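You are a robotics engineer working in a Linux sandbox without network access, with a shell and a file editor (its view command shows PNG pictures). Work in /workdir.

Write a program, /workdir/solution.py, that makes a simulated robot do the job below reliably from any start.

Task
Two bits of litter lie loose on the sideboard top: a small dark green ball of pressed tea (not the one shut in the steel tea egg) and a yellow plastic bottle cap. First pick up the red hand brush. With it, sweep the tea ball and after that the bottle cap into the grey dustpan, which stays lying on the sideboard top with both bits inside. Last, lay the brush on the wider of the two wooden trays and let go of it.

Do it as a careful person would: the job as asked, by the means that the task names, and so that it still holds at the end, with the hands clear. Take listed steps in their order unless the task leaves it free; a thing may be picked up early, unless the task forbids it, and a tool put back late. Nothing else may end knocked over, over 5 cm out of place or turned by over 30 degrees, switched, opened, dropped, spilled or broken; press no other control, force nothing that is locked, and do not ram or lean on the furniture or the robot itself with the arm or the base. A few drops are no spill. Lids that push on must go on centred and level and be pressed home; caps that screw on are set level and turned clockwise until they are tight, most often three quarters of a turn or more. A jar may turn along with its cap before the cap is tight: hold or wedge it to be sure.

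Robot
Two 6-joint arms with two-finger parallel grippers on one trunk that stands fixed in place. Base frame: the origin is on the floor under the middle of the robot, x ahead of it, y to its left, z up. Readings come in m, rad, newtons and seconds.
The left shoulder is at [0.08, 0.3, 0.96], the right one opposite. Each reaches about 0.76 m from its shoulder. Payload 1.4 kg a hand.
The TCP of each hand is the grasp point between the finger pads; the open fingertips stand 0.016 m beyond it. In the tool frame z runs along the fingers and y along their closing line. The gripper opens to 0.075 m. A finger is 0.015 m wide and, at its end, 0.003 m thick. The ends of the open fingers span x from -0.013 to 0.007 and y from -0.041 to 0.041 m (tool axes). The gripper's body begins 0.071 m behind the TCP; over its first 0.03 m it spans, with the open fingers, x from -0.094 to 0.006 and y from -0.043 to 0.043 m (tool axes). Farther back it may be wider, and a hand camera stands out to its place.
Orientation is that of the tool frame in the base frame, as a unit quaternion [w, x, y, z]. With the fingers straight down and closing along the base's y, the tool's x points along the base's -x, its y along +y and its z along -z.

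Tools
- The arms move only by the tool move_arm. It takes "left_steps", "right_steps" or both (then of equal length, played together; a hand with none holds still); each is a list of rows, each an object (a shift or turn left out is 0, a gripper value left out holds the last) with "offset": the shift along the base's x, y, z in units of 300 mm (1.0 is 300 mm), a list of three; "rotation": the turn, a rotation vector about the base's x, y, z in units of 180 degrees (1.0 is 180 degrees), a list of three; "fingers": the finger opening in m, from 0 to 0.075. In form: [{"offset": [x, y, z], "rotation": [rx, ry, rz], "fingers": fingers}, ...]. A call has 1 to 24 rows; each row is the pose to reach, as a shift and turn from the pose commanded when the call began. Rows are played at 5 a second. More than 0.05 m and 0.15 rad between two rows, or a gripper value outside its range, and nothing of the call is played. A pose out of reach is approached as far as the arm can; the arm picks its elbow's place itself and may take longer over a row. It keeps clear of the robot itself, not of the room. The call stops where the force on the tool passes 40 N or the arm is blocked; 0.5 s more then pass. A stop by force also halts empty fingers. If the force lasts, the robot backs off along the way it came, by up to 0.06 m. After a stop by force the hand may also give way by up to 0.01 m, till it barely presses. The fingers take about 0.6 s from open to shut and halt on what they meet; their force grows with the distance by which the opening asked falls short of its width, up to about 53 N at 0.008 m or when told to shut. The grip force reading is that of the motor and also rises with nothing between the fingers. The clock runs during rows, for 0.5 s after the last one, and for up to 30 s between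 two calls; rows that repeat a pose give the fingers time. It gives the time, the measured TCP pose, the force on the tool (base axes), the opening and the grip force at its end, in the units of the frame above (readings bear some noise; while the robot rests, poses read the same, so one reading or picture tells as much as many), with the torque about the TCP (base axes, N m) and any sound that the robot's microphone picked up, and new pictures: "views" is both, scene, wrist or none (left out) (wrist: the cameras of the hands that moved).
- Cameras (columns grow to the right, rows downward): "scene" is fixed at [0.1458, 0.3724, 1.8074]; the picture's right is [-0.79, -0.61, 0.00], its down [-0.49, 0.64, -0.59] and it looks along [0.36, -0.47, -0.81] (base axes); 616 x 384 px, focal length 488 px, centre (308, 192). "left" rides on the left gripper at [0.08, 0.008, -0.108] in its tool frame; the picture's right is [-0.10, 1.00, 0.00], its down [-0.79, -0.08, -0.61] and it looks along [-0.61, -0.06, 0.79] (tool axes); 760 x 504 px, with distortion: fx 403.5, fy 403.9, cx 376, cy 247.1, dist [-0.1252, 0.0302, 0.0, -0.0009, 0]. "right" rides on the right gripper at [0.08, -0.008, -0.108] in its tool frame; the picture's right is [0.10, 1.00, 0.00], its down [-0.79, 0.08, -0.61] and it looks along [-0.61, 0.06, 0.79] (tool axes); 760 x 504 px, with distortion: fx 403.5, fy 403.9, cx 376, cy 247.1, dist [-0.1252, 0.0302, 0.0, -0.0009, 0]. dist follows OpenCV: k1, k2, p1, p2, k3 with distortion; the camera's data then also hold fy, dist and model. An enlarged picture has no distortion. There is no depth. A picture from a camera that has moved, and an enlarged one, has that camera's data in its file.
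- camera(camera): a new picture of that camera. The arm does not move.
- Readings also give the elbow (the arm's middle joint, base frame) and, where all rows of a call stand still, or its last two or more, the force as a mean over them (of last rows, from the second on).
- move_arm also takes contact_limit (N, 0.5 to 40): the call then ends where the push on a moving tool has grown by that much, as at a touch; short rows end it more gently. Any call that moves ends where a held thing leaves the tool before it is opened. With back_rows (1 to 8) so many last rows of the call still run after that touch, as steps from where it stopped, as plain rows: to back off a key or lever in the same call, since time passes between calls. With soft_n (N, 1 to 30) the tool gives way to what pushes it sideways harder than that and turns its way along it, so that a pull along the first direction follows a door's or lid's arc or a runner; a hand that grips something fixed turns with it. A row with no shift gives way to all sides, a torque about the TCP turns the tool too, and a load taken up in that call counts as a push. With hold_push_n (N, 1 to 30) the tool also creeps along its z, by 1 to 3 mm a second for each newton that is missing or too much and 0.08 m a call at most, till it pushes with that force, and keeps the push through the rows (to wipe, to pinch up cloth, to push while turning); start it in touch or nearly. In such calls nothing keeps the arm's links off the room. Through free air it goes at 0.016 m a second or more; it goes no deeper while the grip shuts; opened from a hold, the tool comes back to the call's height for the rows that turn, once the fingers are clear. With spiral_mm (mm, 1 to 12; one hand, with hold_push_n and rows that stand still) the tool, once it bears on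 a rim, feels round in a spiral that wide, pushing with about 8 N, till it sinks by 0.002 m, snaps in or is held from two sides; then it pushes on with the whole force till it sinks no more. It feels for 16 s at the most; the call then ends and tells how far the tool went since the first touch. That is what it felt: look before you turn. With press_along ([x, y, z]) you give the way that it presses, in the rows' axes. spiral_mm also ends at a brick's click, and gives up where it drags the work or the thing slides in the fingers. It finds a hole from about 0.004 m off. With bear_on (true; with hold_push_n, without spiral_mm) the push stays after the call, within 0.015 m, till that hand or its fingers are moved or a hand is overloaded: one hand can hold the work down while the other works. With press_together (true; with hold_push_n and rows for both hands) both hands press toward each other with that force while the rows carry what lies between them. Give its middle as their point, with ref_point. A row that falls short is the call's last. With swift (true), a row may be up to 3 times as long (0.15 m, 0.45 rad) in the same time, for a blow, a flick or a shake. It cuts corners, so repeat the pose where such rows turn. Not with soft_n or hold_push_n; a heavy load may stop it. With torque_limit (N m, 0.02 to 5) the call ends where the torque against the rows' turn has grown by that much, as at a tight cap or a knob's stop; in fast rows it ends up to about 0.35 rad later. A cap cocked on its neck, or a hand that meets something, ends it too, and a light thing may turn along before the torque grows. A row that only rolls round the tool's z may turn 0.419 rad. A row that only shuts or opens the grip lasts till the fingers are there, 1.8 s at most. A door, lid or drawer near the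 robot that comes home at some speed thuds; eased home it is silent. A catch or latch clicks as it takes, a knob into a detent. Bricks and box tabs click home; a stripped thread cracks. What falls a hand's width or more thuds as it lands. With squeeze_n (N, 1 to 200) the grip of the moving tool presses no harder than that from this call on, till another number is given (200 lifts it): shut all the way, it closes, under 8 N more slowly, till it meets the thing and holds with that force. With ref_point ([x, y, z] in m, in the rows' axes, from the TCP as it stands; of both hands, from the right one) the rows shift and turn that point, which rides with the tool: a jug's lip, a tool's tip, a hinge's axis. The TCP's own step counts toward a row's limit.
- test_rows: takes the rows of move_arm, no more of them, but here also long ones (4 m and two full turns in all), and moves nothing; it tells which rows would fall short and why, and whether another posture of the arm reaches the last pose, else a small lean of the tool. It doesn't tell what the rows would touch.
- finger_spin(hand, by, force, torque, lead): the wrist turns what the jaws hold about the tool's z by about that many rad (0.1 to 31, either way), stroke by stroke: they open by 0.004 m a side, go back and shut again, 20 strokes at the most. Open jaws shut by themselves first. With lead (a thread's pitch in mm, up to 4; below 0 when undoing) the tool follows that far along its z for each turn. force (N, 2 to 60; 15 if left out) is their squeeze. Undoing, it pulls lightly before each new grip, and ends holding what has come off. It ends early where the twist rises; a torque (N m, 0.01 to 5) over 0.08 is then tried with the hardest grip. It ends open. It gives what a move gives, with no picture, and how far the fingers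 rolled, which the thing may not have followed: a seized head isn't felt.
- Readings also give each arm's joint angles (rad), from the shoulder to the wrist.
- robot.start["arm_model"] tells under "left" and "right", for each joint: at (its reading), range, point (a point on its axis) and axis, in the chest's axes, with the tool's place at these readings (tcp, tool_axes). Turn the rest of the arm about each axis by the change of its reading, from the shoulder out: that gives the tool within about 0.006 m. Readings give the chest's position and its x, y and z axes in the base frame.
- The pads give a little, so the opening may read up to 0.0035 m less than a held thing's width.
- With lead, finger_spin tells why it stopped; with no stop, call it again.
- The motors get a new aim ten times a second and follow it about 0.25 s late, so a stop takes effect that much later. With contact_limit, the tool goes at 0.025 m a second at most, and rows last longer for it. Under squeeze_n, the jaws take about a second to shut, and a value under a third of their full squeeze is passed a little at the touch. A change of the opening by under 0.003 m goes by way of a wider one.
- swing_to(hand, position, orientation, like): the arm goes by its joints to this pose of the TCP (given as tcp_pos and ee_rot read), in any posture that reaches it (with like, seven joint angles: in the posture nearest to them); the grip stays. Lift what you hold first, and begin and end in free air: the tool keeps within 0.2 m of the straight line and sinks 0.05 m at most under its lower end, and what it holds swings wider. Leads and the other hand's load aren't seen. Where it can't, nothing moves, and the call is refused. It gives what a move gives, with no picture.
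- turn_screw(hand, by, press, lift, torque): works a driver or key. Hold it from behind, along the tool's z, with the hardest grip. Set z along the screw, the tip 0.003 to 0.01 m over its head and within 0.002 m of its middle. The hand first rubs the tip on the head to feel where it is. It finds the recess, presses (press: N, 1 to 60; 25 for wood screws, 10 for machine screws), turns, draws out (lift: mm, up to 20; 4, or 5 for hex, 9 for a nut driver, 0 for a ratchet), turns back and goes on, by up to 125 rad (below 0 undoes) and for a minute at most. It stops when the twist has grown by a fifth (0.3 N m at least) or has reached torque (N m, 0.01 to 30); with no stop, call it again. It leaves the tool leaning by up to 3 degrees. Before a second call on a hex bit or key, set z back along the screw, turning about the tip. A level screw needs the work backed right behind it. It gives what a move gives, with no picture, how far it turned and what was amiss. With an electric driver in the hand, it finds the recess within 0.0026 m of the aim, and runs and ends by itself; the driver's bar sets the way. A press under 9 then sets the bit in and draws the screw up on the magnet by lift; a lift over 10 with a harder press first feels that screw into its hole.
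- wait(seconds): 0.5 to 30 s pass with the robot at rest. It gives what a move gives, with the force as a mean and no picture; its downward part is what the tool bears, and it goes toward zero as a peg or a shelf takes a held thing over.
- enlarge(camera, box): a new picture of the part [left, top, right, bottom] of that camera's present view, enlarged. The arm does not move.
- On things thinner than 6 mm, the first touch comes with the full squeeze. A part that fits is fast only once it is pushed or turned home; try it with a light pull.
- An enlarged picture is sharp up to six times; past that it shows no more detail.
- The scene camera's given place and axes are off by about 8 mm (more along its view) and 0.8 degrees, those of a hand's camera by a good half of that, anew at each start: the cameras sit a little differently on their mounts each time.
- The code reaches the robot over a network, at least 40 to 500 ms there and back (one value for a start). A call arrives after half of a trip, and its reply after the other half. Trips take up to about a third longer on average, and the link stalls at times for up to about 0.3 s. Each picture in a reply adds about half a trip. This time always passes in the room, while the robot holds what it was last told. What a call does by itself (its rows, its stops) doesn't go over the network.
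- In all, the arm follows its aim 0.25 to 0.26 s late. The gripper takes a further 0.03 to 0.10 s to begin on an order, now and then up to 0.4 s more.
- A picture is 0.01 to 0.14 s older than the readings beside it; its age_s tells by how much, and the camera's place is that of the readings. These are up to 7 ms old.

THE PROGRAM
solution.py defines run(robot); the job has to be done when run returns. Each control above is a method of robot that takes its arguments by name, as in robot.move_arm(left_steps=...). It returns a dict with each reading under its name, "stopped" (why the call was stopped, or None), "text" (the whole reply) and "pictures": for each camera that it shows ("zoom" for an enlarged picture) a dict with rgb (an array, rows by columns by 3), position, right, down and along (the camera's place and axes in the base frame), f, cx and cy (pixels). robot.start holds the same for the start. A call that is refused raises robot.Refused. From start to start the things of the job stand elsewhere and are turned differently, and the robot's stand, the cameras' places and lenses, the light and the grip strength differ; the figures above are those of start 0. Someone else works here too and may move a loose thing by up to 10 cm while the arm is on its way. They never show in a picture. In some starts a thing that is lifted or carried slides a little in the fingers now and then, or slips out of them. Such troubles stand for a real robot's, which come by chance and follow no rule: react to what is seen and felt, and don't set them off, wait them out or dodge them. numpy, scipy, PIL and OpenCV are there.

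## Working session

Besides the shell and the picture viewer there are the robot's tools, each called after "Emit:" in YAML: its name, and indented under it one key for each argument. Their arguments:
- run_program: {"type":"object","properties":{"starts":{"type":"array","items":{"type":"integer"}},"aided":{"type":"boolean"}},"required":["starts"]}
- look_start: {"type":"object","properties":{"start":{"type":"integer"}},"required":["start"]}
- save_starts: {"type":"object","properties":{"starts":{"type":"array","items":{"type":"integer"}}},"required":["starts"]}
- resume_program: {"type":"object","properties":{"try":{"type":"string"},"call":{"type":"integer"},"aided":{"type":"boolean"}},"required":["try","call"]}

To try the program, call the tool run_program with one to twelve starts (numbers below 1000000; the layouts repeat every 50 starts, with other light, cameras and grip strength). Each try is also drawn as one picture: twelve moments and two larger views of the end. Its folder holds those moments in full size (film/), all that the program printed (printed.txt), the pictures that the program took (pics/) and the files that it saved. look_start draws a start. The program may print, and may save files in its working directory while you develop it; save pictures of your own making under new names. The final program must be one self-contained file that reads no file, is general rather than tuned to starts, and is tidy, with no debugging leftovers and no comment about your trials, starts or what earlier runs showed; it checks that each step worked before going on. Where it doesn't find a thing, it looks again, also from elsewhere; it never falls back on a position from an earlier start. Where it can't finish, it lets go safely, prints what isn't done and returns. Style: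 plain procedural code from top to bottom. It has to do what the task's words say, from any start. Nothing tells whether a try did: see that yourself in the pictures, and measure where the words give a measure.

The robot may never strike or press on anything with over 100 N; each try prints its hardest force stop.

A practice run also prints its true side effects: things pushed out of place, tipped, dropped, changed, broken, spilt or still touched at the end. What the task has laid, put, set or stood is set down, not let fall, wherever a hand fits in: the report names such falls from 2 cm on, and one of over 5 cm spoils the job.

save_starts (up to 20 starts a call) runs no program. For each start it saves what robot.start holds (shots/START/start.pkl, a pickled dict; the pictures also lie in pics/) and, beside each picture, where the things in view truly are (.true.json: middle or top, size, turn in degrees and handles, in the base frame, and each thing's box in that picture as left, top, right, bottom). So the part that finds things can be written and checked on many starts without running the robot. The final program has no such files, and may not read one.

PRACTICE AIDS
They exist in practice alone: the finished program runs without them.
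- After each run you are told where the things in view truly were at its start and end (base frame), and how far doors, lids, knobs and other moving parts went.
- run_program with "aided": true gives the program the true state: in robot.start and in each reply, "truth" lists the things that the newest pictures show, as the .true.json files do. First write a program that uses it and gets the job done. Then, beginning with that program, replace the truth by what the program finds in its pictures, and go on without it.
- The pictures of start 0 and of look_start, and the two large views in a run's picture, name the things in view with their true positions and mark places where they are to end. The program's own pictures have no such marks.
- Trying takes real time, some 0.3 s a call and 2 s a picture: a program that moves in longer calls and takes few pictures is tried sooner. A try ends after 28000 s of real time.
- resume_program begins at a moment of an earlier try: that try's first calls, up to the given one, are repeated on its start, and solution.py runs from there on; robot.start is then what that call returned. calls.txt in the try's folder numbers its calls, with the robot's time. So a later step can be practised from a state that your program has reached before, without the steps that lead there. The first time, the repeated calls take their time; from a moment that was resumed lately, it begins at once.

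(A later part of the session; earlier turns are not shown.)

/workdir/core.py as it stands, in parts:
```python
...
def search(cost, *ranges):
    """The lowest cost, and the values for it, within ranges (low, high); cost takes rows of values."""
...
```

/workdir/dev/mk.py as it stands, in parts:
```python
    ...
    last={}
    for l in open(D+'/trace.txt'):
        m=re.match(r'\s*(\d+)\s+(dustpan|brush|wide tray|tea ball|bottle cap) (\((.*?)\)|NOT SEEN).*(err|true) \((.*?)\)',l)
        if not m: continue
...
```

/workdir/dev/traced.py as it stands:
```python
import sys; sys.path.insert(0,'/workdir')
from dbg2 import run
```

View /workdir/runs/039_start122/film.png

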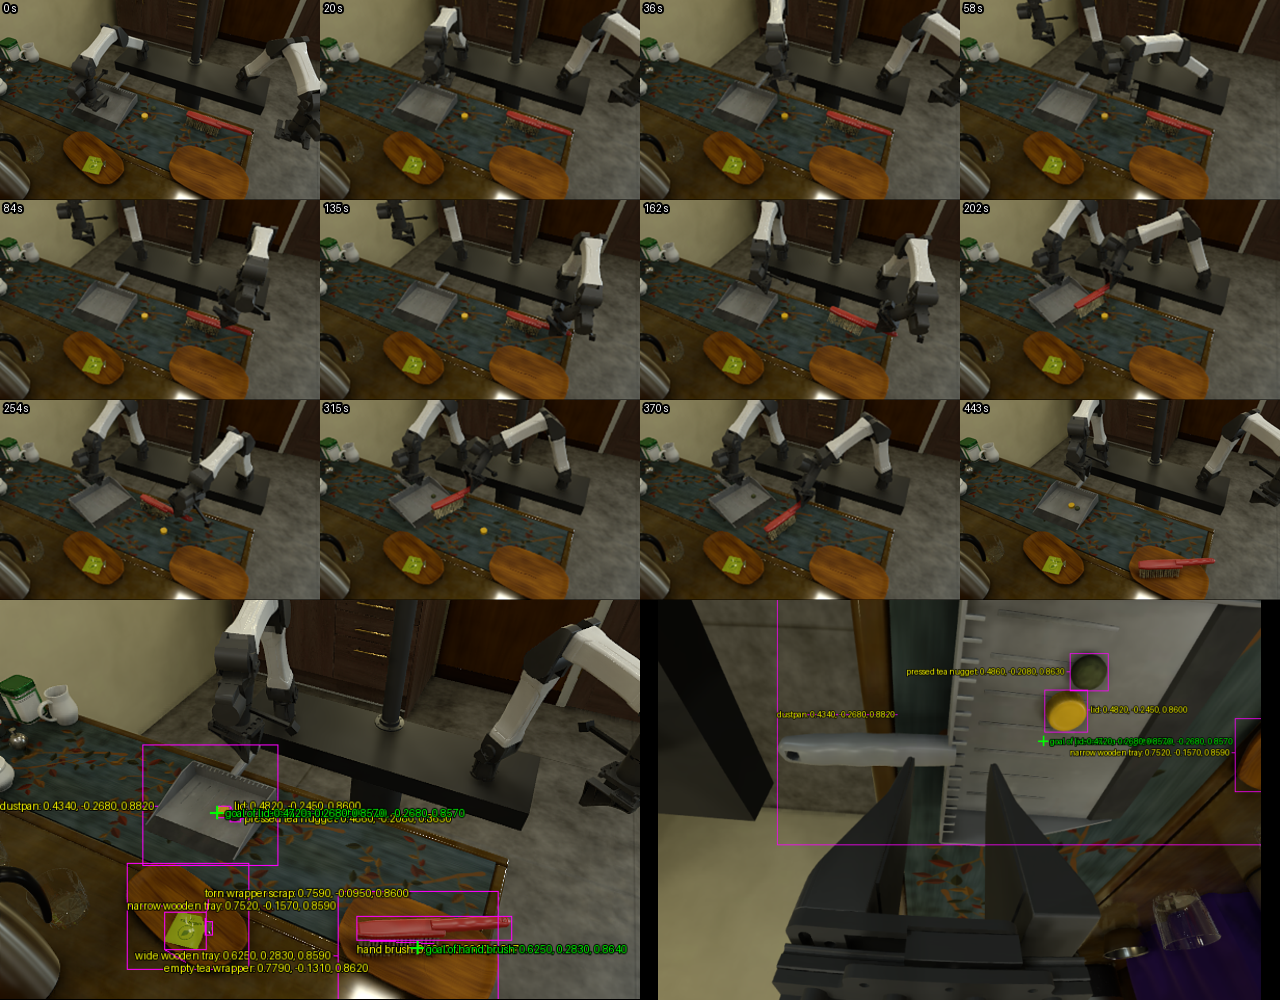

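```bash
cd /workdir; cp final.py dev/final_039.py; cp dev/traced.py solution.py
```

```text
(no output)
```

Emit:
run_program:
  starts: [1000,1004,1008,1009,1011,1016,1020,1024,1025,1027,1030,1032]
  aided: true

```text
start 1000: the program ran to its end; ended at 345 s after 255 calls; force stops 0; side effects: none; picture: runs/040_start1000/film.png
truly, at the start (base frame, m): hand brush middle [0.441, 0.07, 0.889], turned -91.0 degrees; pressed tea nugget middle [0.607, -0.108, 0.859], turned -28.0 degrees; dustpan middle [0.528, -0.342, 0.882], turned 85.0 degrees; lid middle [0.52, -0.12, 0.856], turned -90.0 degrees; wide wooden tray middle [0.617, 0.19, 0.859], turned -108.0 degrees; middle left sideboard drawer middle [0.537, -0.389, 0.715], slid to 0.0 (shut 0.0, open 0.32); far left sideboard drawer middle [0.537, 0.094, 0.715], slid to 0.0 (shut 0.0, open 0.32)
truly, at the end (base frame, m): hand brush middle [0.599, 0.173, 0.897], turned 48.0 degrees; pressed tea nugget middle [0.479, -0.277, 0.863], turned -25.0 degrees; dustpan middle [0.528, -0.341, 0.882], turned 86.0 degrees; lid middle [0.511, -0.285, 0.86], turned -63.0 degrees; wide wooden tray middle [0.617, 0.19, 0.859], turned -108.0 degrees; narrow wooden tray middle [0.802, -0.207, 0.859], turned -105.0 degrees; torn wrapper scrap middle [0.809, -0.145, 0.86], its own corners [[0.812, -0.157, 0.858], [0.793, -0.149, 0.858], [0.805, -0.142, 0.861], [0.822, -0.132, 0.858]], 100% lying open; empty tea wrapper middle [0.829, -0.181, 0.862], its own corners [[0.799, -0.169, 0.858], [0.806, -0.22, 0.862], [0.875, -0.202, 0.87], [0.859, -0.138, 0.861]], 100% lying open; glass middle [0.898, -0.424, 0.893], turned -90.0 degrees
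truly, parts that move: middle left sideboard drawer slides from 0 (shut) to 320 (open) mm: 0 at the start, 0 to 0 on the way, 0 at the end; far left sideboard drawer slides from 0 (shut) to 320 (open) mm: 0 at the start, 0 to 0 on the way, 0 at the end
Done.

start 1004: the program ran to its end; ended at 330 s after 228 calls; force stops 0; side effects: none; picture: runs/040_start1004/film.png
truly, at the start (base frame, m): hand brush middle [0.41, 0.305, 0.889], turned -73.0 degrees; pressed tea nugget middle [0.664, 0.056, 0.859], turned -97.0 degrees; dustpan middle [0.59, -0.258, 0.882], turned 90.0 degrees; lid middle [0.52, -0.02, 0.856], turned -90.0 degrees; wide wooden tray middle [0.705, 0.292, 0.859], turned -98.0 degrees; middle left sideboard drawer middle [0.537, -0.289, 0.715], slid to 0.0 (shut 0.0, open 0.32); narrow wooden tray middle [0.802, -0.107, 0.859], turned -105.0 degrees
truly, at the end (base frame, m): hand brush middle [0.673, 0.281, 0.897], turned 43.0 degrees; pressed tea nugget middle [0.577, -0.239, 0.862], turned -73.0 degrees; dustpan middle [0.592, -0.263, 0.882], turned 90.0 degrees; lid middle [0.564, -0.214, 0.86], turned -81.0 degrees; wide wooden tray middle [0.705, 0.292, 0.859], turned -98.0 degrees; narrow wooden tray middle [0.802, -0.107, 0.859], turned -105.0 degrees; glass middle [0.898, -0.324, 0.893], turned -90.0 degrees; empty tea wrapper middle [0.829, -0.081, 0.862], its own corners [[0.799, -0.069, 0.858], [0.806, -0.12, 0.862], [0.875, -0.102, 0.87], [0.859, -0.038, 0.861]], 100% lying open; torn wrapper scrap middle [0.809, -0.045, 0.86], its own corners [[0.812, -0.057, 0.858], [0.793, -0.049, 0.858], [0.805, -0.042, 0.861], [0.822, -0.032, 0.858]], 100% lying open
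truly, parts that move: middle left sideboard drawer slides from 0 (shut) to 320 (open) mm: 0 at the start, 0 to 0 on the way, 0 at the end; far left sideboard drawer slides from 0 (shut) to 320 (open) mm: 0 at the start, 0 to 0 on the way, 0 at the end
Done.

start 1008: the program ran to its end; ended at 307 s after 217 calls; force stops 0; side effects: none; picture: runs/040_start1008/film.png
truly, at the start (base frame, m): hand brush middle [0.388, 0.14, 0.889], turned -85.0 degrees; pressed tea nugget middle [0.662, -0.006, 0.859], turned 129.0 degrees; dustpan middle [0.59, -0.258, 0.882], turned 90.0 degrees; lid middle [0.52, -0.02, 0.856], turned -90.0 degrees; wide wooden tray middle [0.593, 0.307, 0.859], turned 8.0 degrees; middle left sideboard drawer middle [0.537, -0.289, 0.715], slid to 0.0 (shut 0.0, open 0.32); far left sideboard drawer middle [0.537, 0.194, 0.715], slid to 0.0 (shut 0.0, open 0.32); narrow wooden tray middle [0.802, -0.107, 0.859], turned -105.0 degrees
truly, at the end (base frame, m): hand brush middle [0.574, 0.3, 0.897], turned 7.0 degrees; pressed tea nugget middle [0.607, -0.207, 0.863], turned -176.0 degrees; dustpan middle [0.59, -0.263, 0.882], turned 90.0 degrees; lid middle [0.569, -0.206, 0.86], turned -79.0 degrees; wide wooden tray middle [0.593, 0.307, 0.859], turned 8.0 degrees; narrow wooden tray middle [0.802, -0.107, 0.859], turned -105.0 degrees; glass middle [0.898, -0.324, 0.893], turned -90.0 degrees; empty tea wrapper middle [0.829, -0.081, 0.862], its own corners [[0.799, -0.069, 0.858], [0.806, -0.12, 0.862], [0.875, -0.102, 0.87], [0.859, -0.038, 0.861]], 100% lying open; torn wrapper scrap middle [0.809, -0.045, 0.86], its own corners [[0.812, -0.057, 0.858], [0.793, -0.049, 0.858], [0.805, -0.042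, 0.861], [0.822, -0.032, 0.858]], 100% lying open
truly, parts that move: middle left sideboard drawer slides from 0 (shut) to 320 (open) mm: 0 at the start, 0 to 0 on the way, 0 at the end; far left sideboard drawer slides from 0 (shut) to 320 (open) mm: 0 at the start, 0 to 0 on the way, 0 at the end
Done.

start 1009: the program ran to its end; ended at 480 s after 293 calls; force stops 0; side effects: none; picture: runs/040_start1009/film.png
truly, at the start (base frame, m): hand brush middle [0.407, 0.158, 0.889], turned 100.0 degrees; pressed tea nugget middle [0.567, -0.081, 0.859], turned 108.0 degrees; dustpan middle [0.59, -0.308, 0.882], turned 90.0 degrees; lid middle [0.52, -0.07, 0.856], turned -90.0 degrees; wide wooden tray middle [0.744, 0.197, 0.859], turned -76.0 degrees; middle left sideboard drawer middle [0.537, -0.339, 0.715], slid to 0.0 (shut 0.0, open 0.32); far left sideboard drawer middle [0.537, 0.144, 0.715], slid to 0.0 (shut 0.0, open 0.32); narrow wooden tray middle [0.802, -0.157, 0.859], turned -105.0 degrees
truly, at the end (base frame, m): hand brush middle [0.705, 0.205, 0.897], turned -34.0 degrees; pressed tea nugget middle [0.556, -0.278, 0.862], turned 65.0 degrees; dustpan middle [0.589, -0.307, 0.882], turned 91.0 degrees; lid middle [0.562, -0.249, 0.86], turned -98.0 degrees; wide wooden tray middle [0.744, 0.197, 0.859], turned -76.0 degrees; narrow wooden tray middle [0.802, -0.157, 0.859], turned -105.0 degrees; glass middle [0.898, -0.374, 0.893], turned -90.0 degrees; empty tea wrapper middle [0.829, -0.131, 0.862], its own corners [[0.799, -0.119, 0.858], [0.806, -0.17, 0.862], [0.875, -0.152, 0.87], [0.859, -0.088, 0.861]], 100% lying open; torn wrapper scrap middle [0.809, -0.095, 0.86], its own corners [[0.812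, -0.107, 0.858], [0.793, -0.099, 0.858], [0.805, -0.092, 0.861], [0.822, -0.082, 0.858]], 100% lying open
truly, parts that move: middle left sideboard drawer slides from 0 (shut) to 320 (open) mm: 0 at the start, 0 to 0 on the way, 0 at the end; far left sideboard drawer slides from 0 (shut) to 320 (open) mm: 0 at the start, 0 to 0 on the way, 0 at the end
Done.

start 1011: the program ran to its end; ended at 431 s after 266 calls; force stops 0; side effects: none; picture: runs/040_start1011/film.png
truly, at the start (base frame, m): hand brush middle [0.455, 0.23, 0.889], turned -85.0 degrees; pressed tea nugget middle [0.637, -0.025, 0.859], turned 62.0 degrees; dustpan middle [0.493, -0.299, 0.882], turned 89.0 degrees; lid middle [0.52, -0.07, 0.856], turned -90.0 degrees; wide wooden tray middle [0.643, 0.228, 0.859], turned 92.0 degrees; middle left sideboard drawer middle [0.537, -0.339, 0.715], slid to 0.0 (shut 0.0, open 0.32); far left sideboard drawer middle [0.537, 0.144, 0.715], slid to 0.0 (shut 0.0, open 0.32)
truly, at the end (base frame, m): hand brush middle [0.623, 0.244, 0.897], turned -62.0 degrees; pressed tea nugget middle [0.516, -0.24, 0.863], turned -84.0 degrees; dustpan middle [0.493, -0.3, 0.882], turned 90.0 degrees; lid middle [0.452, -0.235, 0.86], turned -7.0 degrees; wide wooden tray middle [0.643, 0.228, 0.859], turned 92.0 degrees; narrow wooden tray middle [0.802, -0.157, 0.859], turned -105.0 degrees
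truly, parts that move: middle left sideboard drawer slides from 0 (shut) to 320 (open) mm: 0 at the start, 0 to 0 on the way, 0 at the end; far left sideboard drawer slides from 0 (shut) to 320 (open) mm: 0 at the start, 0 to 0 on the way, 0 at the end
Done.

start 1016: the program ran to its end; ended at 366 s after 282 calls; force stops 0; side effects: none; picture: runs/040_start1016/film.png
truly, at the start (base frame, m): hand brush middle [0.482, 0.144, 0.889], turned -92.0 degrees; pressed tea nugget middle [0.516, -0.038, 0.859], turned 141.0 degrees; dustpan middle [0.64, -0.358, 0.882], turned 90.0 degrees; lid middle [0.57, -0.12, 0.856], turned -90.0 degrees; wide wooden tray middle [0.768, 0.216, 0.859], turned -2.0 degrees; middle left sideboard drawer middle [0.587, -0.389, 0.715], slid to 0.0 (shut 0.0, open 0.32); far left sideboard drawer middle [0.587, 0.094, 0.715], slid to 0.0 (shut 0.0, open 0.32)
truly, at the end (base frame, m): hand brush middle [0.755, 0.211, 0.897], turned -2.0 degrees; pressed tea nugget middle [0.574, -0.323, 0.862], turned 167.0 degrees; dustpan middle [0.64, -0.359, 0.882], turned 90.0 degrees; lid middle [0.609, -0.323, 0.86], turned -112.0 degrees; wide wooden tray middle [0.768, 0.216, 0.859], turned -2.0 degrees; narrow wooden tray middle [0.852, -0.207, 0.859], turned -105.0 degrees; glass middle [0.948, -0.424, 0.893], turned -90.0 degrees; empty tea wrapper middle [0.879, -0.181, 0.862], its own corners [[0.849, -0.169, 0.858], [0.856, -0.22, 0.862], [0.925, -0.202, 0.87], [0.909, -0.138, 0.861]], 100% lying open; torn wrapper scrap middle [0.859, -0.145, 0.86], its own corners [[0.862, -0.157, 0.858], [0.843, -0.149, 0.858], [0.855, -0.142, 0.861], [0.872, -0.132, 0.858]], 100% lying open
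truly, parts that move: middle left sideboard drawer slides from 0 (shut) to 320 (open) mm: 0 at the start, 0 to 0 on the way, 0 at the end; far left sideboard drawer slides from 0 (shut) to 320 (open) mm: 0 at the start, 0 to 0 on the way, 0 at the end
Done.

start 1020: the program ran to its end; ended at 469 s after 304 calls; force stops 0; side effects: none; picture: runs/040_start1020/film.png
truly, at the start (base frame, m): hand brush middle [0.426, 0.168, 0.889], turned -78.0 degrees; pressed tea nugget middle [0.468, -0.091, 0.859], turned -20.0 degrees; dustpan middle [0.495, -0.318, 0.882], turned 93.0 degrees; lid middle [0.52, -0.07, 0.856], turned -90.0 degrees; wide wooden tray middle [0.676, 0.244, 0.859], turned 147.0 degrees; middle left sideboard drawer middle [0.537, -0.339, 0.715], slid to 0.0 (shut 0.0, open 0.32); far left sideboard drawer middle [0.537, 0.144, 0.715], slid to 0.0 (shut 0.0, open 0.32); narrow wooden tray middle [0.802, -0.157, 0.859], turned -105.0 degrees
truly, at the end (base frame, m): hand brush middle [0.665, 0.252, 0.897], turned -33.0 degrees; pressed tea nugget middle [0.423, -0.25, 0.863], turned -46.0 degrees; dustpan middle [0.495, -0.317, 0.882], turned 92.0 degrees; lid middle [0.452, -0.255, 0.86], turned -61.0 degrees; wide wooden tray middle [0.676, 0.244, 0.859], turned 147.0 degrees; narrow wooden tray middle [0.802, -0.157, 0.859], turned -105.0 degrees
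truly, parts that move: middle left sideboard drawer slides from 0 (shut) to 320 (open) mm: 0 at the start, 0 to 0 on the way, 0 at the end; far left sideboard drawer slides from 0 (shut) to 320 (open) mm: 0 at the start, 0 to 0 on the way, 0 at the end
Done.

start 1024: the program ran to its end; ended at 376 s after 213 calls; force stops 0; side effects: none; picture: runs/040_start1024/film.png
truly, at the start (base frame, m): hand brush middle [0.411, 0.24, 0.889], turned -85.0 degrees; pressed tea nugget middle [0.583, -0.071, 0.859], turned -161.0 degrees; dustpan middle [0.59, -0.308, 0.882], turned 90.0 degrees; lid middle [0.52, -0.07, 0.856], turned -90.0 degrees; wide wooden tray middle [0.663, 0.196, 0.859], turned -132.0 degrees; middle left sideboard drawer middle [0.537, -0.339, 0.715], slid to 0.0 (shut 0.0, open 0.32); far left sideboard drawer middle [0.537, 0.144, 0.715], slid to 0.0 (shut 0.0, open 0.32); narrow wooden tray middle [0.802, -0.157, 0.859], turned -105.0 degrees
truly, at the end (base frame, m): hand brush middle [0.653, 0.185, 0.897], turned 40.0 degrees; pressed tea nugget middle [0.512, -0.241, 0.863], turned -164.0 degrees; dustpan middle [0.588, -0.31, 0.882], turned 90.0 degrees; lid middle [0.557, -0.258, 0.86], turned -40.0 degrees; wide wooden tray middle [0.663, 0.196, 0.859], turned -132.0 degrees; narrow wooden tray middle [0.802, -0.157, 0.859], turned -105.0 degrees; glass middle [0.898, -0.374, 0.893], turned -90.0 degrees; empty tea wrapper middle [0.829, -0.131, 0.862], its own corners [[0.799, -0.119, 0.858], [0.806, -0.17, 0.862], [0.875, -0.152, 0.87], [0.859, -0.088, 0.861]], 100% lying open; torn wrapper scrap middle [0.809, -0.095, 0.86], its own corners [[0.812, -0.107, 0.858], [0.793, -0.099, 0.858], [0.805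, -0.092, 0.861], [0.822, -0.082, 0.858]], 100% lying open
truly, parts that move: middle left sideboard drawer slides from 0 (shut) to 320 (open) mm: 0 at the start, 0 to 0 on the way, 0 at the end; far left sideboard drawer slides from 0 (shut) to 320 (open) mm: 0 at the start, 0 to 0 on the way, 0 at the end
Done.

start 1025: the program ran to its end; ended at 529 s after 442 calls; force stops 0; side effects: none; picture: runs/040_start1025/film.png
truly, at the start (base frame, m): hand brush middle [0.401, 0.193, 0.889], turned 77.0 degrees; pressed tea nugget middle [0.555, 0.054, 0.859], turned 96.0 degrees; dustpan middle [0.59, -0.258, 0.882], turned 90.0 degrees; lid middle [0.52, -0.02, 0.856], turned -90.0 degrees; wide wooden tray middle [0.681, 0.257, 0.859], turned 2.0 degrees; middle left sideboard drawer middle [0.537, -0.289, 0.715], slid to 0.0 (shut 0.0, open 0.32); far left sideboard drawer middle [0.537, 0.194, 0.715], slid to 0.0 (shut 0.0, open 0.32)
truly, at the end (base frame, m): hand brush middle [0.666, 0.255, 0.897], turned 0.0 degrees; pressed tea nugget middle [0.547, -0.208, 0.863], turned 69.0 degrees; dustpan middle [0.59, -0.261, 0.882], turned 90.0 degrees; lid middle [0.578, -0.208, 0.86], turned -98.0 degrees; wide wooden tray middle [0.681, 0.257, 0.859], turned 2.0 degrees; narrow wooden tray middle [0.802, -0.107, 0.859], turned -105.0 degrees; glass middle [0.898, -0.324, 0.893], turned -90.0 degrees; empty tea wrapper middle [0.829, -0.081, 0.862], its own corners [[0.799, -0.069, 0.858], [0.806, -0.12, 0.862], [0.875, -0.102, 0.87], [0.859, -0.038, 0.861]], 100% lying open; torn wrapper scrap middle [0.809, -0.045, 0.86], its own corners [[0.812, -0.057, 0.858], [0.793, -0.049, 0.858], [0.805, -0.042, 0.861], [0.822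, -0.032, 0.858]], 100% lying open
truly, parts that move: middle left sideboard drawer slides from 0 (shut) to 320 (open) mm: 0 at the start, 0 to 0 on the way, 0 at the end; far left sideboard drawer slides from 0 (shut) to 320 (open) mm: 0 at the start, 0 to 0 on the way, 0 at the end
Done.

start 1027: the program ran to its end; ended at 370 s after 290 calls; force stops 0; side effects: none; picture: runs/040_start1027/film.png
truly, at the start (base frame, m): hand brush middle [0.405, 0.157, 0.889], turned 97.0 degrees; pressed tea nugget middle [0.418, -0.013, 0.859], turned -173.0 degrees; dustpan middle [0.54, -0.308, 0.882], turned 90.0 degrees; lid middle [0.47, -0.07, 0.856], turned -90.0 degrees; wide wooden tray middle [0.645, 0.134, 0.859], turned 3.0 degrees; middle left sideboard drawer middle [0.487, -0.339, 0.715], slid to 0.0 (shut 0.0, open 0.32); far left sideboard drawer middle [0.487, 0.144, 0.715], slid to 0.0 (shut 0.0, open 0.32)
truly, at the end (base frame, m): hand brush middle [0.631, 0.134, 0.897], turned 1.0 degrees; pressed tea nugget middle [0.484, -0.248, 0.863], turned 169.0 degrees; dustpan middle [0.538, -0.31, 0.882], turned 90.0 degrees; lid middle [0.54, -0.257, 0.86], turned -42.0 degrees; wide wooden tray middle [0.645, 0.134, 0.859], turned 3.0 degrees; narrow wooden tray middle [0.752, -0.157, 0.859], turned -105.0 degrees; glass middle [0.848, -0.374, 0.893], turned -90.0 degrees; empty tea wrapper middle [0.779, -0.131, 0.862], its own corners [[0.749, -0.119, 0.858], [0.756, -0.17, 0.862], [0.825, -0.152, 0.87], [0.809, -0.088, 0.861]], 100% lying open; torn wrapper scrap middle [0.759, -0.095, 0.86], its own corners [[0.762, -0.107, 0.858], [0.743, -0.099, 0.858], [0.755, -0.092, 0.861], [0.772, -0.082, 0.858]], 100%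 lying open
truly, parts that move: middle left sideboard drawer slides from 0 (shut) to 320 (open) mm: 0 at the start, 0 to 0 on the way, 0 at the end; far left sideboard drawer slides from 0 (shut) to 320 (open) mm: 0 at the start, 0 to 0 on the way, 0 at the end
Done.

start 1030: the program ran to its end; ended at 524 s after 334 calls; force stops 0; side effects: none; picture: runs/040_start1030/film.png
truly, at the start (base frame, m): hand brush middle [0.462, 0.205, 0.889], turned 75.0 degrees; pressed tea nugget middle [0.494, 0.001, 0.859], turned -131.0 degrees; dustpan middle [0.486, -0.326, 0.882], turned 91.0 degrees; lid middle [0.52, -0.07, 0.856], turned -90.0 degrees; wide wooden tray middle [0.649, 0.194, 0.859], turned 90.0 degrees; middle left sideboard drawer middle [0.537, -0.339, 0.715], slid to 0.0 (shut 0.0, open 0.32); far left sideboard drawer middle [0.537, 0.144, 0.715], slid to 0.0 (shut 0.0, open 0.32); narrow wooden tray middle [0.802, -0.157, 0.859], turned -105.0 degrees
truly, at the end (base frame, m): hand brush middle [0.633, 0.21, 0.897], turned -63.0 degrees; pressed tea nugget middle [0.465, -0.286, 0.862], turned -134.0 degrees; dustpan middle [0.487, -0.328, 0.882], turned 92.0 degrees; lid middle [0.497, -0.283, 0.86], turned -33.0 degrees; wide wooden tray middle [0.649, 0.194, 0.859], turned 90.0 degrees
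truly, parts that move: middle left sideboard drawer slides from 0 (shut) to 320 (open) mm: 0 at the start, 0 to 0 on the way, 0 at the end; far left sideboard drawer slides from 0 (shut) to 320 (open) mm: 0 at the start, 0 to 0 on the way, 0 at the end
Done.

start 1032: the program ran to its end; ended at 364 s after 278 calls; force stops 0; side effects: none; picture: runs/040_start1032/film.png
truly, at the start (base frame, m): hand brush middle [0.471, 0.246, 0.889], turned -77.0 degrees; pressed tea nugget middle [0.636, -0.002, 0.859], turned 22.0 degrees; dustpan middle [0.508, -0.342, 0.882], turned 91.0 degrees; lid middle [0.57, -0.07, 0.856], turned -90.0 degrees; wide wooden tray middle [0.71, 0.208, 0.859], turned -21.0 degrees; middle left sideboard drawer middle [0.587, -0.339, 0.715], slid to 0.0 (shut 0.0, open 0.32); far left sideboard drawer middle [0.587, 0.144, 0.715], slid to 0.0 (shut 0.0, open 0.32)
truly, at the end (base frame, m): hand brush middle [0.701, 0.214, 0.897], turned -23.0 degrees; pressed tea nugget middle [0.454, -0.284, 0.863], turned 36.0 degrees; dustpan middle [0.507, -0.339, 0.882], turned 91.0 degrees; lid middle [0.484, -0.289, 0.86], turned -99.0 degrees; wide wooden tray middle [0.71, 0.208, 0.859], turned -21.0 degrees; middle left sideboard drawer middle [0.587, -0.339, 0.715], slid to 0.0 (shut 0.0, open 0.32)
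truly, parts that move: middle left sideboard drawer slides from 0 (shut) to 320 (open) mm: 0 at the start, 0 to 0 on the way, 0 at the end; far left sideboard drawer slides from 0 (shut) to 320 (open) mm: 0 at the start, 0 to 0 on the way, 0 at the end
Done.
```

```bash
cd /workdir; cat > dev/an.py <<'E'
"""anomalies in traces: an.py '040*'"""
import sys,glob,re,numpy as np
for f in sorted(glob.glob('/workdir/runs/'+sys.argv[1]+'/trace.txt')):
    L=open(f).read().split('\n'); E=[]
    for l in L:
        m=re.search(r' err \((.*?)\)',l)
        if m and 'grip' not in l: E.append((l,np.array(m[1].split(),float)))
    c=np.median([e[:2] for _,e in E],0); T='\n'.join(L)
    print(f.split('/')[-2][4:],'off',c,'grasps',T.count(' grasp '),'pinch',T.count('pinched'),'plans',T.count(' plan '),'push',T.count('pushed'),'floors',re.findall(r'floor (-?\d+)',T),'tilts',' '.join(re.findall(r'grip .* t(-?\d+) l',T)),L[-2].strip()[4:])
    for l,e in E:
        if np.hypot(*(e[:2]-c))>13: print('    ',re.sub(r's\[(.{16})[^\]]*\]',r's[\1..]',l)[:100])
    for l in L:
        if '!!' in l or ('NOT SEEN' in l): print('    ',l[:130])
E
python dev/an.py '040*'
```

```text
start1000 off [-5. -5.] grasps 1 pinch 1 plans 3 push 3 floors ['2', '-1', '-1'] tilts 37 42 44 44 46 time 344 cpu 92
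start1004 off [-4. -3.] grasps 1 pinch 1 plans 2 push 2 floors ['-3', '-1'] tilts 37 42 42 42 time 329 cpu 86
     188  tea ball (520 -290 0) s[95. 98. 93.] err..]
start1008 off [-3. -3.] grasps 1 pinch 1 plans 2 push 2 floors ['-2', '-1'] tilts 37 36 36 37 time 306 cpu 86
start1009 off [-2.  1.] grasps 2 pinch 1 plans 3 push 3 floors ['0', '-1', '-2'] tilts 18 18 37 38 38 38 39 time 478 cpu 103
start1011 off [ 1. -2.] grasps 1 pinch 1 plans 3 push 3 floors ['3', '-2', '-1'] tilts 38 36 38 38 38 time 429 cpu 93
start1016 off [-5. -4.] grasps 1 pinch 1 plans 4 push 3 floors ['4', '0', '-4'] tilts 37 41 41 41 45 47 time 365 cpu 100
     155  tea ball (529 -47 0) s[24. 96.  8.] err..]
     159  tea ball (525 -46 0) s[20. 99.  8.] err..]
     166  tea ball (527 -46 0) s[11. 99.  9.] err..]
start1020 off [14.  4.] grasps 2 pinch 1 plans 4 push 3 floors ['-2', '-2', '-1'] tilts 37 41 45 48 48 37 37 38 time 467 cpu 107
start1024 off [-5.5 -2. ] grasps 1 pinch 1 plans 2 push 2 floors ['-1', '0'] tilts 37 37 42 42 time 373 cpu 84
start1025 off [4. 2.] grasps 4 pinch 1 plans 7 push 5 floors ['5', '4', '0', '0', '-2'] tilts 0 1 38 38 44 46 55 55 37 40 47 47 38 38 51 time 528 cpu 130
     380  bottle cap (591 22 0) s[24. 98.  0.] err..]
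     281  bottle cap NOT SEEN s[18. 17.  0.] true (465 -26 -92) tilt0 f0
start1027 off [-1.  0.] grasps 2 pinch 1 plans 3 push 3 floors ['6', '1', '0'] tilts 17 17 37 40 43 43 43 time 369 cpu 99
start1030 off [ 0. -1.] grasps 3 pinch 1 plans 4 push 3 floors ['2', '7', '0'] tilts 18 14 37 40 44 47 47 37 37 45 time 522 cpu 112
start1032 off [-8.  3.] grasps 1 pinch 1 plans 3 push 3 floors ['0', '-1', '0'] tilts 38 38 38 37 38 time 363 cpu 91
     192  tea ball (489 -254 0) s[  0.  98. 100.] ..]
     196  tea ball (489 -254 0) s[  0.  99. 100.] ..]
     235  tea ball (475 -229 0) s[  1.  99. 100.] ..]
```

```bash
cd /workdir; grep -E "^(188|192|196|235|239|27.) " runs/040_start1032/trace.txt | cut -c1-110;  sed -n '/^2[4-9][0-9]\|^3[0-9][0-9]/p' runs/040_start1025/trace.txt | grep -v "tea ball\|SWEEP" | cut -c1-110
```

```text
188 SWEEP_IN tea ball
192  tea ball (489 -254 0) s[  0.  98. 100.] err (5 6 0) tilt0 f4 pan [-99.  40.]
192  bottle cap (555 60 0) s[100. 100.   0.] err (-10 2 0) tilt0 f0 pan [220.  78.]
192 SWEEP_IN bottle cap
196  tea ball (489 -254 0) s[  0.  99. 100.] err (5 6 0) tilt0 f4 pan [-100.   40.]
196  bottle cap (555 61 0) s[100. 100.   0.] err (-10 3 0) tilt0 f0 pan [221.  78.]
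196  plan 3 bottle cap (555 61 -13) [ 65. 299.] pan (532 -128 81)
235  tea ball (475 -229 0) s[  1.  99. 100.] err (5 6 0) tilt0 f4 pan [-110.   39.]
235  bottle cap (503 -244 0) s[  0.  92. 100.] err (4 2 0) tilt0 f4 pan [-120.   10.]
235 LEAVE_PAN
273  brush (700 222 -23) s[53. 79.  1.] err (-1 8 0) tilt0 f8
273  wide tray (701 212 160) s[47. 53. 14.] err (-9 4 -179) tilt0 f0
278 dustpan (497 -166 91) s[37.  0. 38.] err (-8 1 0) tilt0 f0
278 tea ball (449 -280 0) s[ 2.  0. 99.] err (-5 4 0) tilt0 f4 pan [-112.   50.]
278 bottle cap (479 -287 0) s[  0.   0. 100.] err (-5 2 0) tilt0 f4 pan [-120.   20.]
278 time 363 cpu 91
240  grip [-76.  -0.  58.] y0 t55 l0 w21.7 agree 181 h39 true f44 t0 err [ 4. -2. -2.] panerr (5 4 0)
240  bottle cap (470 -24 0) s[100.  86.   0.] err (5 2 0) tilt0 f0 pan [ 61. 124.]
244  wide tray (683 259 -179) s[56.  0.  0.] err (2 2 179) tilt0 f0
244  bottle cap (470 -24 0) s[100.  86.   0.] err (5 2 0) tilt0 f0 pan [ 61. 124.]
249  grip [-77.  -1.  58.] y0 t55 l0 w21.7 agree 159 h47 true f30 t8 err [ 5. -2. -2.] panerr (5 4 0)
249  stand (452 137 -62)
259  brush (450 145 -61) s[98. 70.  0.] err (1 3 0) tilt0 f0
259  grasp [-75.   0.  61.] y0 t37 l0
265   brush (452 141 -61) s[82. 93.  0.] err (3 -1 0) tilt0 f0
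277   grip [-76.  -1.  60.] y0 t37 l0 w21.7 agree 196 h57 true f38 t8 err [ 5. -0.  1.] panerr (5 5 0)
281  bottle cap NOT SEEN s[18. 17.  0.] true (465 -26 -92) tilt0 f0
286  bottle cap (468 -26 0) s[  2. 100.   0.] err (3 0 0) tilt0 f0 pan [ 59. 126.]
286  plan 6 bottle cap (468 -26 -75) [ 101. -141.] pan False
292  grip [-75.  -1.  60.] y0 t40 l0 w21.7 agree 176 h49 true f39 t4 err [ 5. -1.  1.] panerr (5 5 0)
292  bottle cap (470 -24 0) s[100.  85.   0.] err (5 2 0) tilt0 f0 pan [ 61. 124.]
320  pushed floor 0 
325  bottle cap (607 19 0) s[100.  84.   0.] err (4 3 0) tilt0 f0 pan [103. -13.]
325  plan 2 bottle cap (607 19 -9) [ 66. 214.] pan (595 -84 90)
332  grip [-76.  -1.  60.] y0 t47 l0 w21.7 agree 165 h47 true f42 t3 err [ 6.  1. -1.] panerr (5 5 0)
332  bottle cap (602 20 0) s[ 1. 90.  0.] err (-1 4 0) tilt0 f0 pan [103.  -8.]
336  wide tray (683 259 -177) s[60. 47.  0.] err (2 2 -179) tilt0 f0
336  bottle cap (602 20 0) s[ 0. 91.  0.] err (-1 4 0) tilt0 f0 pan [104.  -8.]
341  grip [-76.  -1.  60.] y0 t47 l0 w21.7 agree 154 h47 true f29 t7 err [6. 3. 1.] panerr (5 5 0)
341  stand (548 89 -8)
350  brush (544 87 -9) s[99. 73.  0.] err (2 3 0) tilt0 f0
350  grasp [-75.   0.  61.] y0 t37 l0
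356   brush (546 87 -9) s[76. 85.  0.] err (4 3 0) tilt0 f0
368   grip [-76.  -1.  62.] y0 t38 l0 w21.7 agree 178 h53 true f33 t8 err [ 5.  0. -0.] panerr (5 5 0)
372  bottle cap (598 20 0) s[ 3. 97.  0.] err (-5 4 0) tilt0 f0 pan [104.  -4.]
372  plan 2 bottle cap (598 20 -10) [ 65. 210.] pan (600 -81 83)
380  grip [-76.  -0.  61.] y0 t38 l0 w21.7 agree 178 h53 true f34 t8 err [ 4.  0. -1.] panerr (5 6 0)
380  bottle cap (591 22 0) s[24. 98.  0.] err (-12 6 0) tilt0 f0 pan [103.  21.]
392  pushed floor -2 flick [  8. 210. 210.]
397  bottle cap (573 -204 0) s[100.  90. 100.] err (6 1 0) tilt0 f4 pan [-123.   12.]
397 LEAVE_PAN
```

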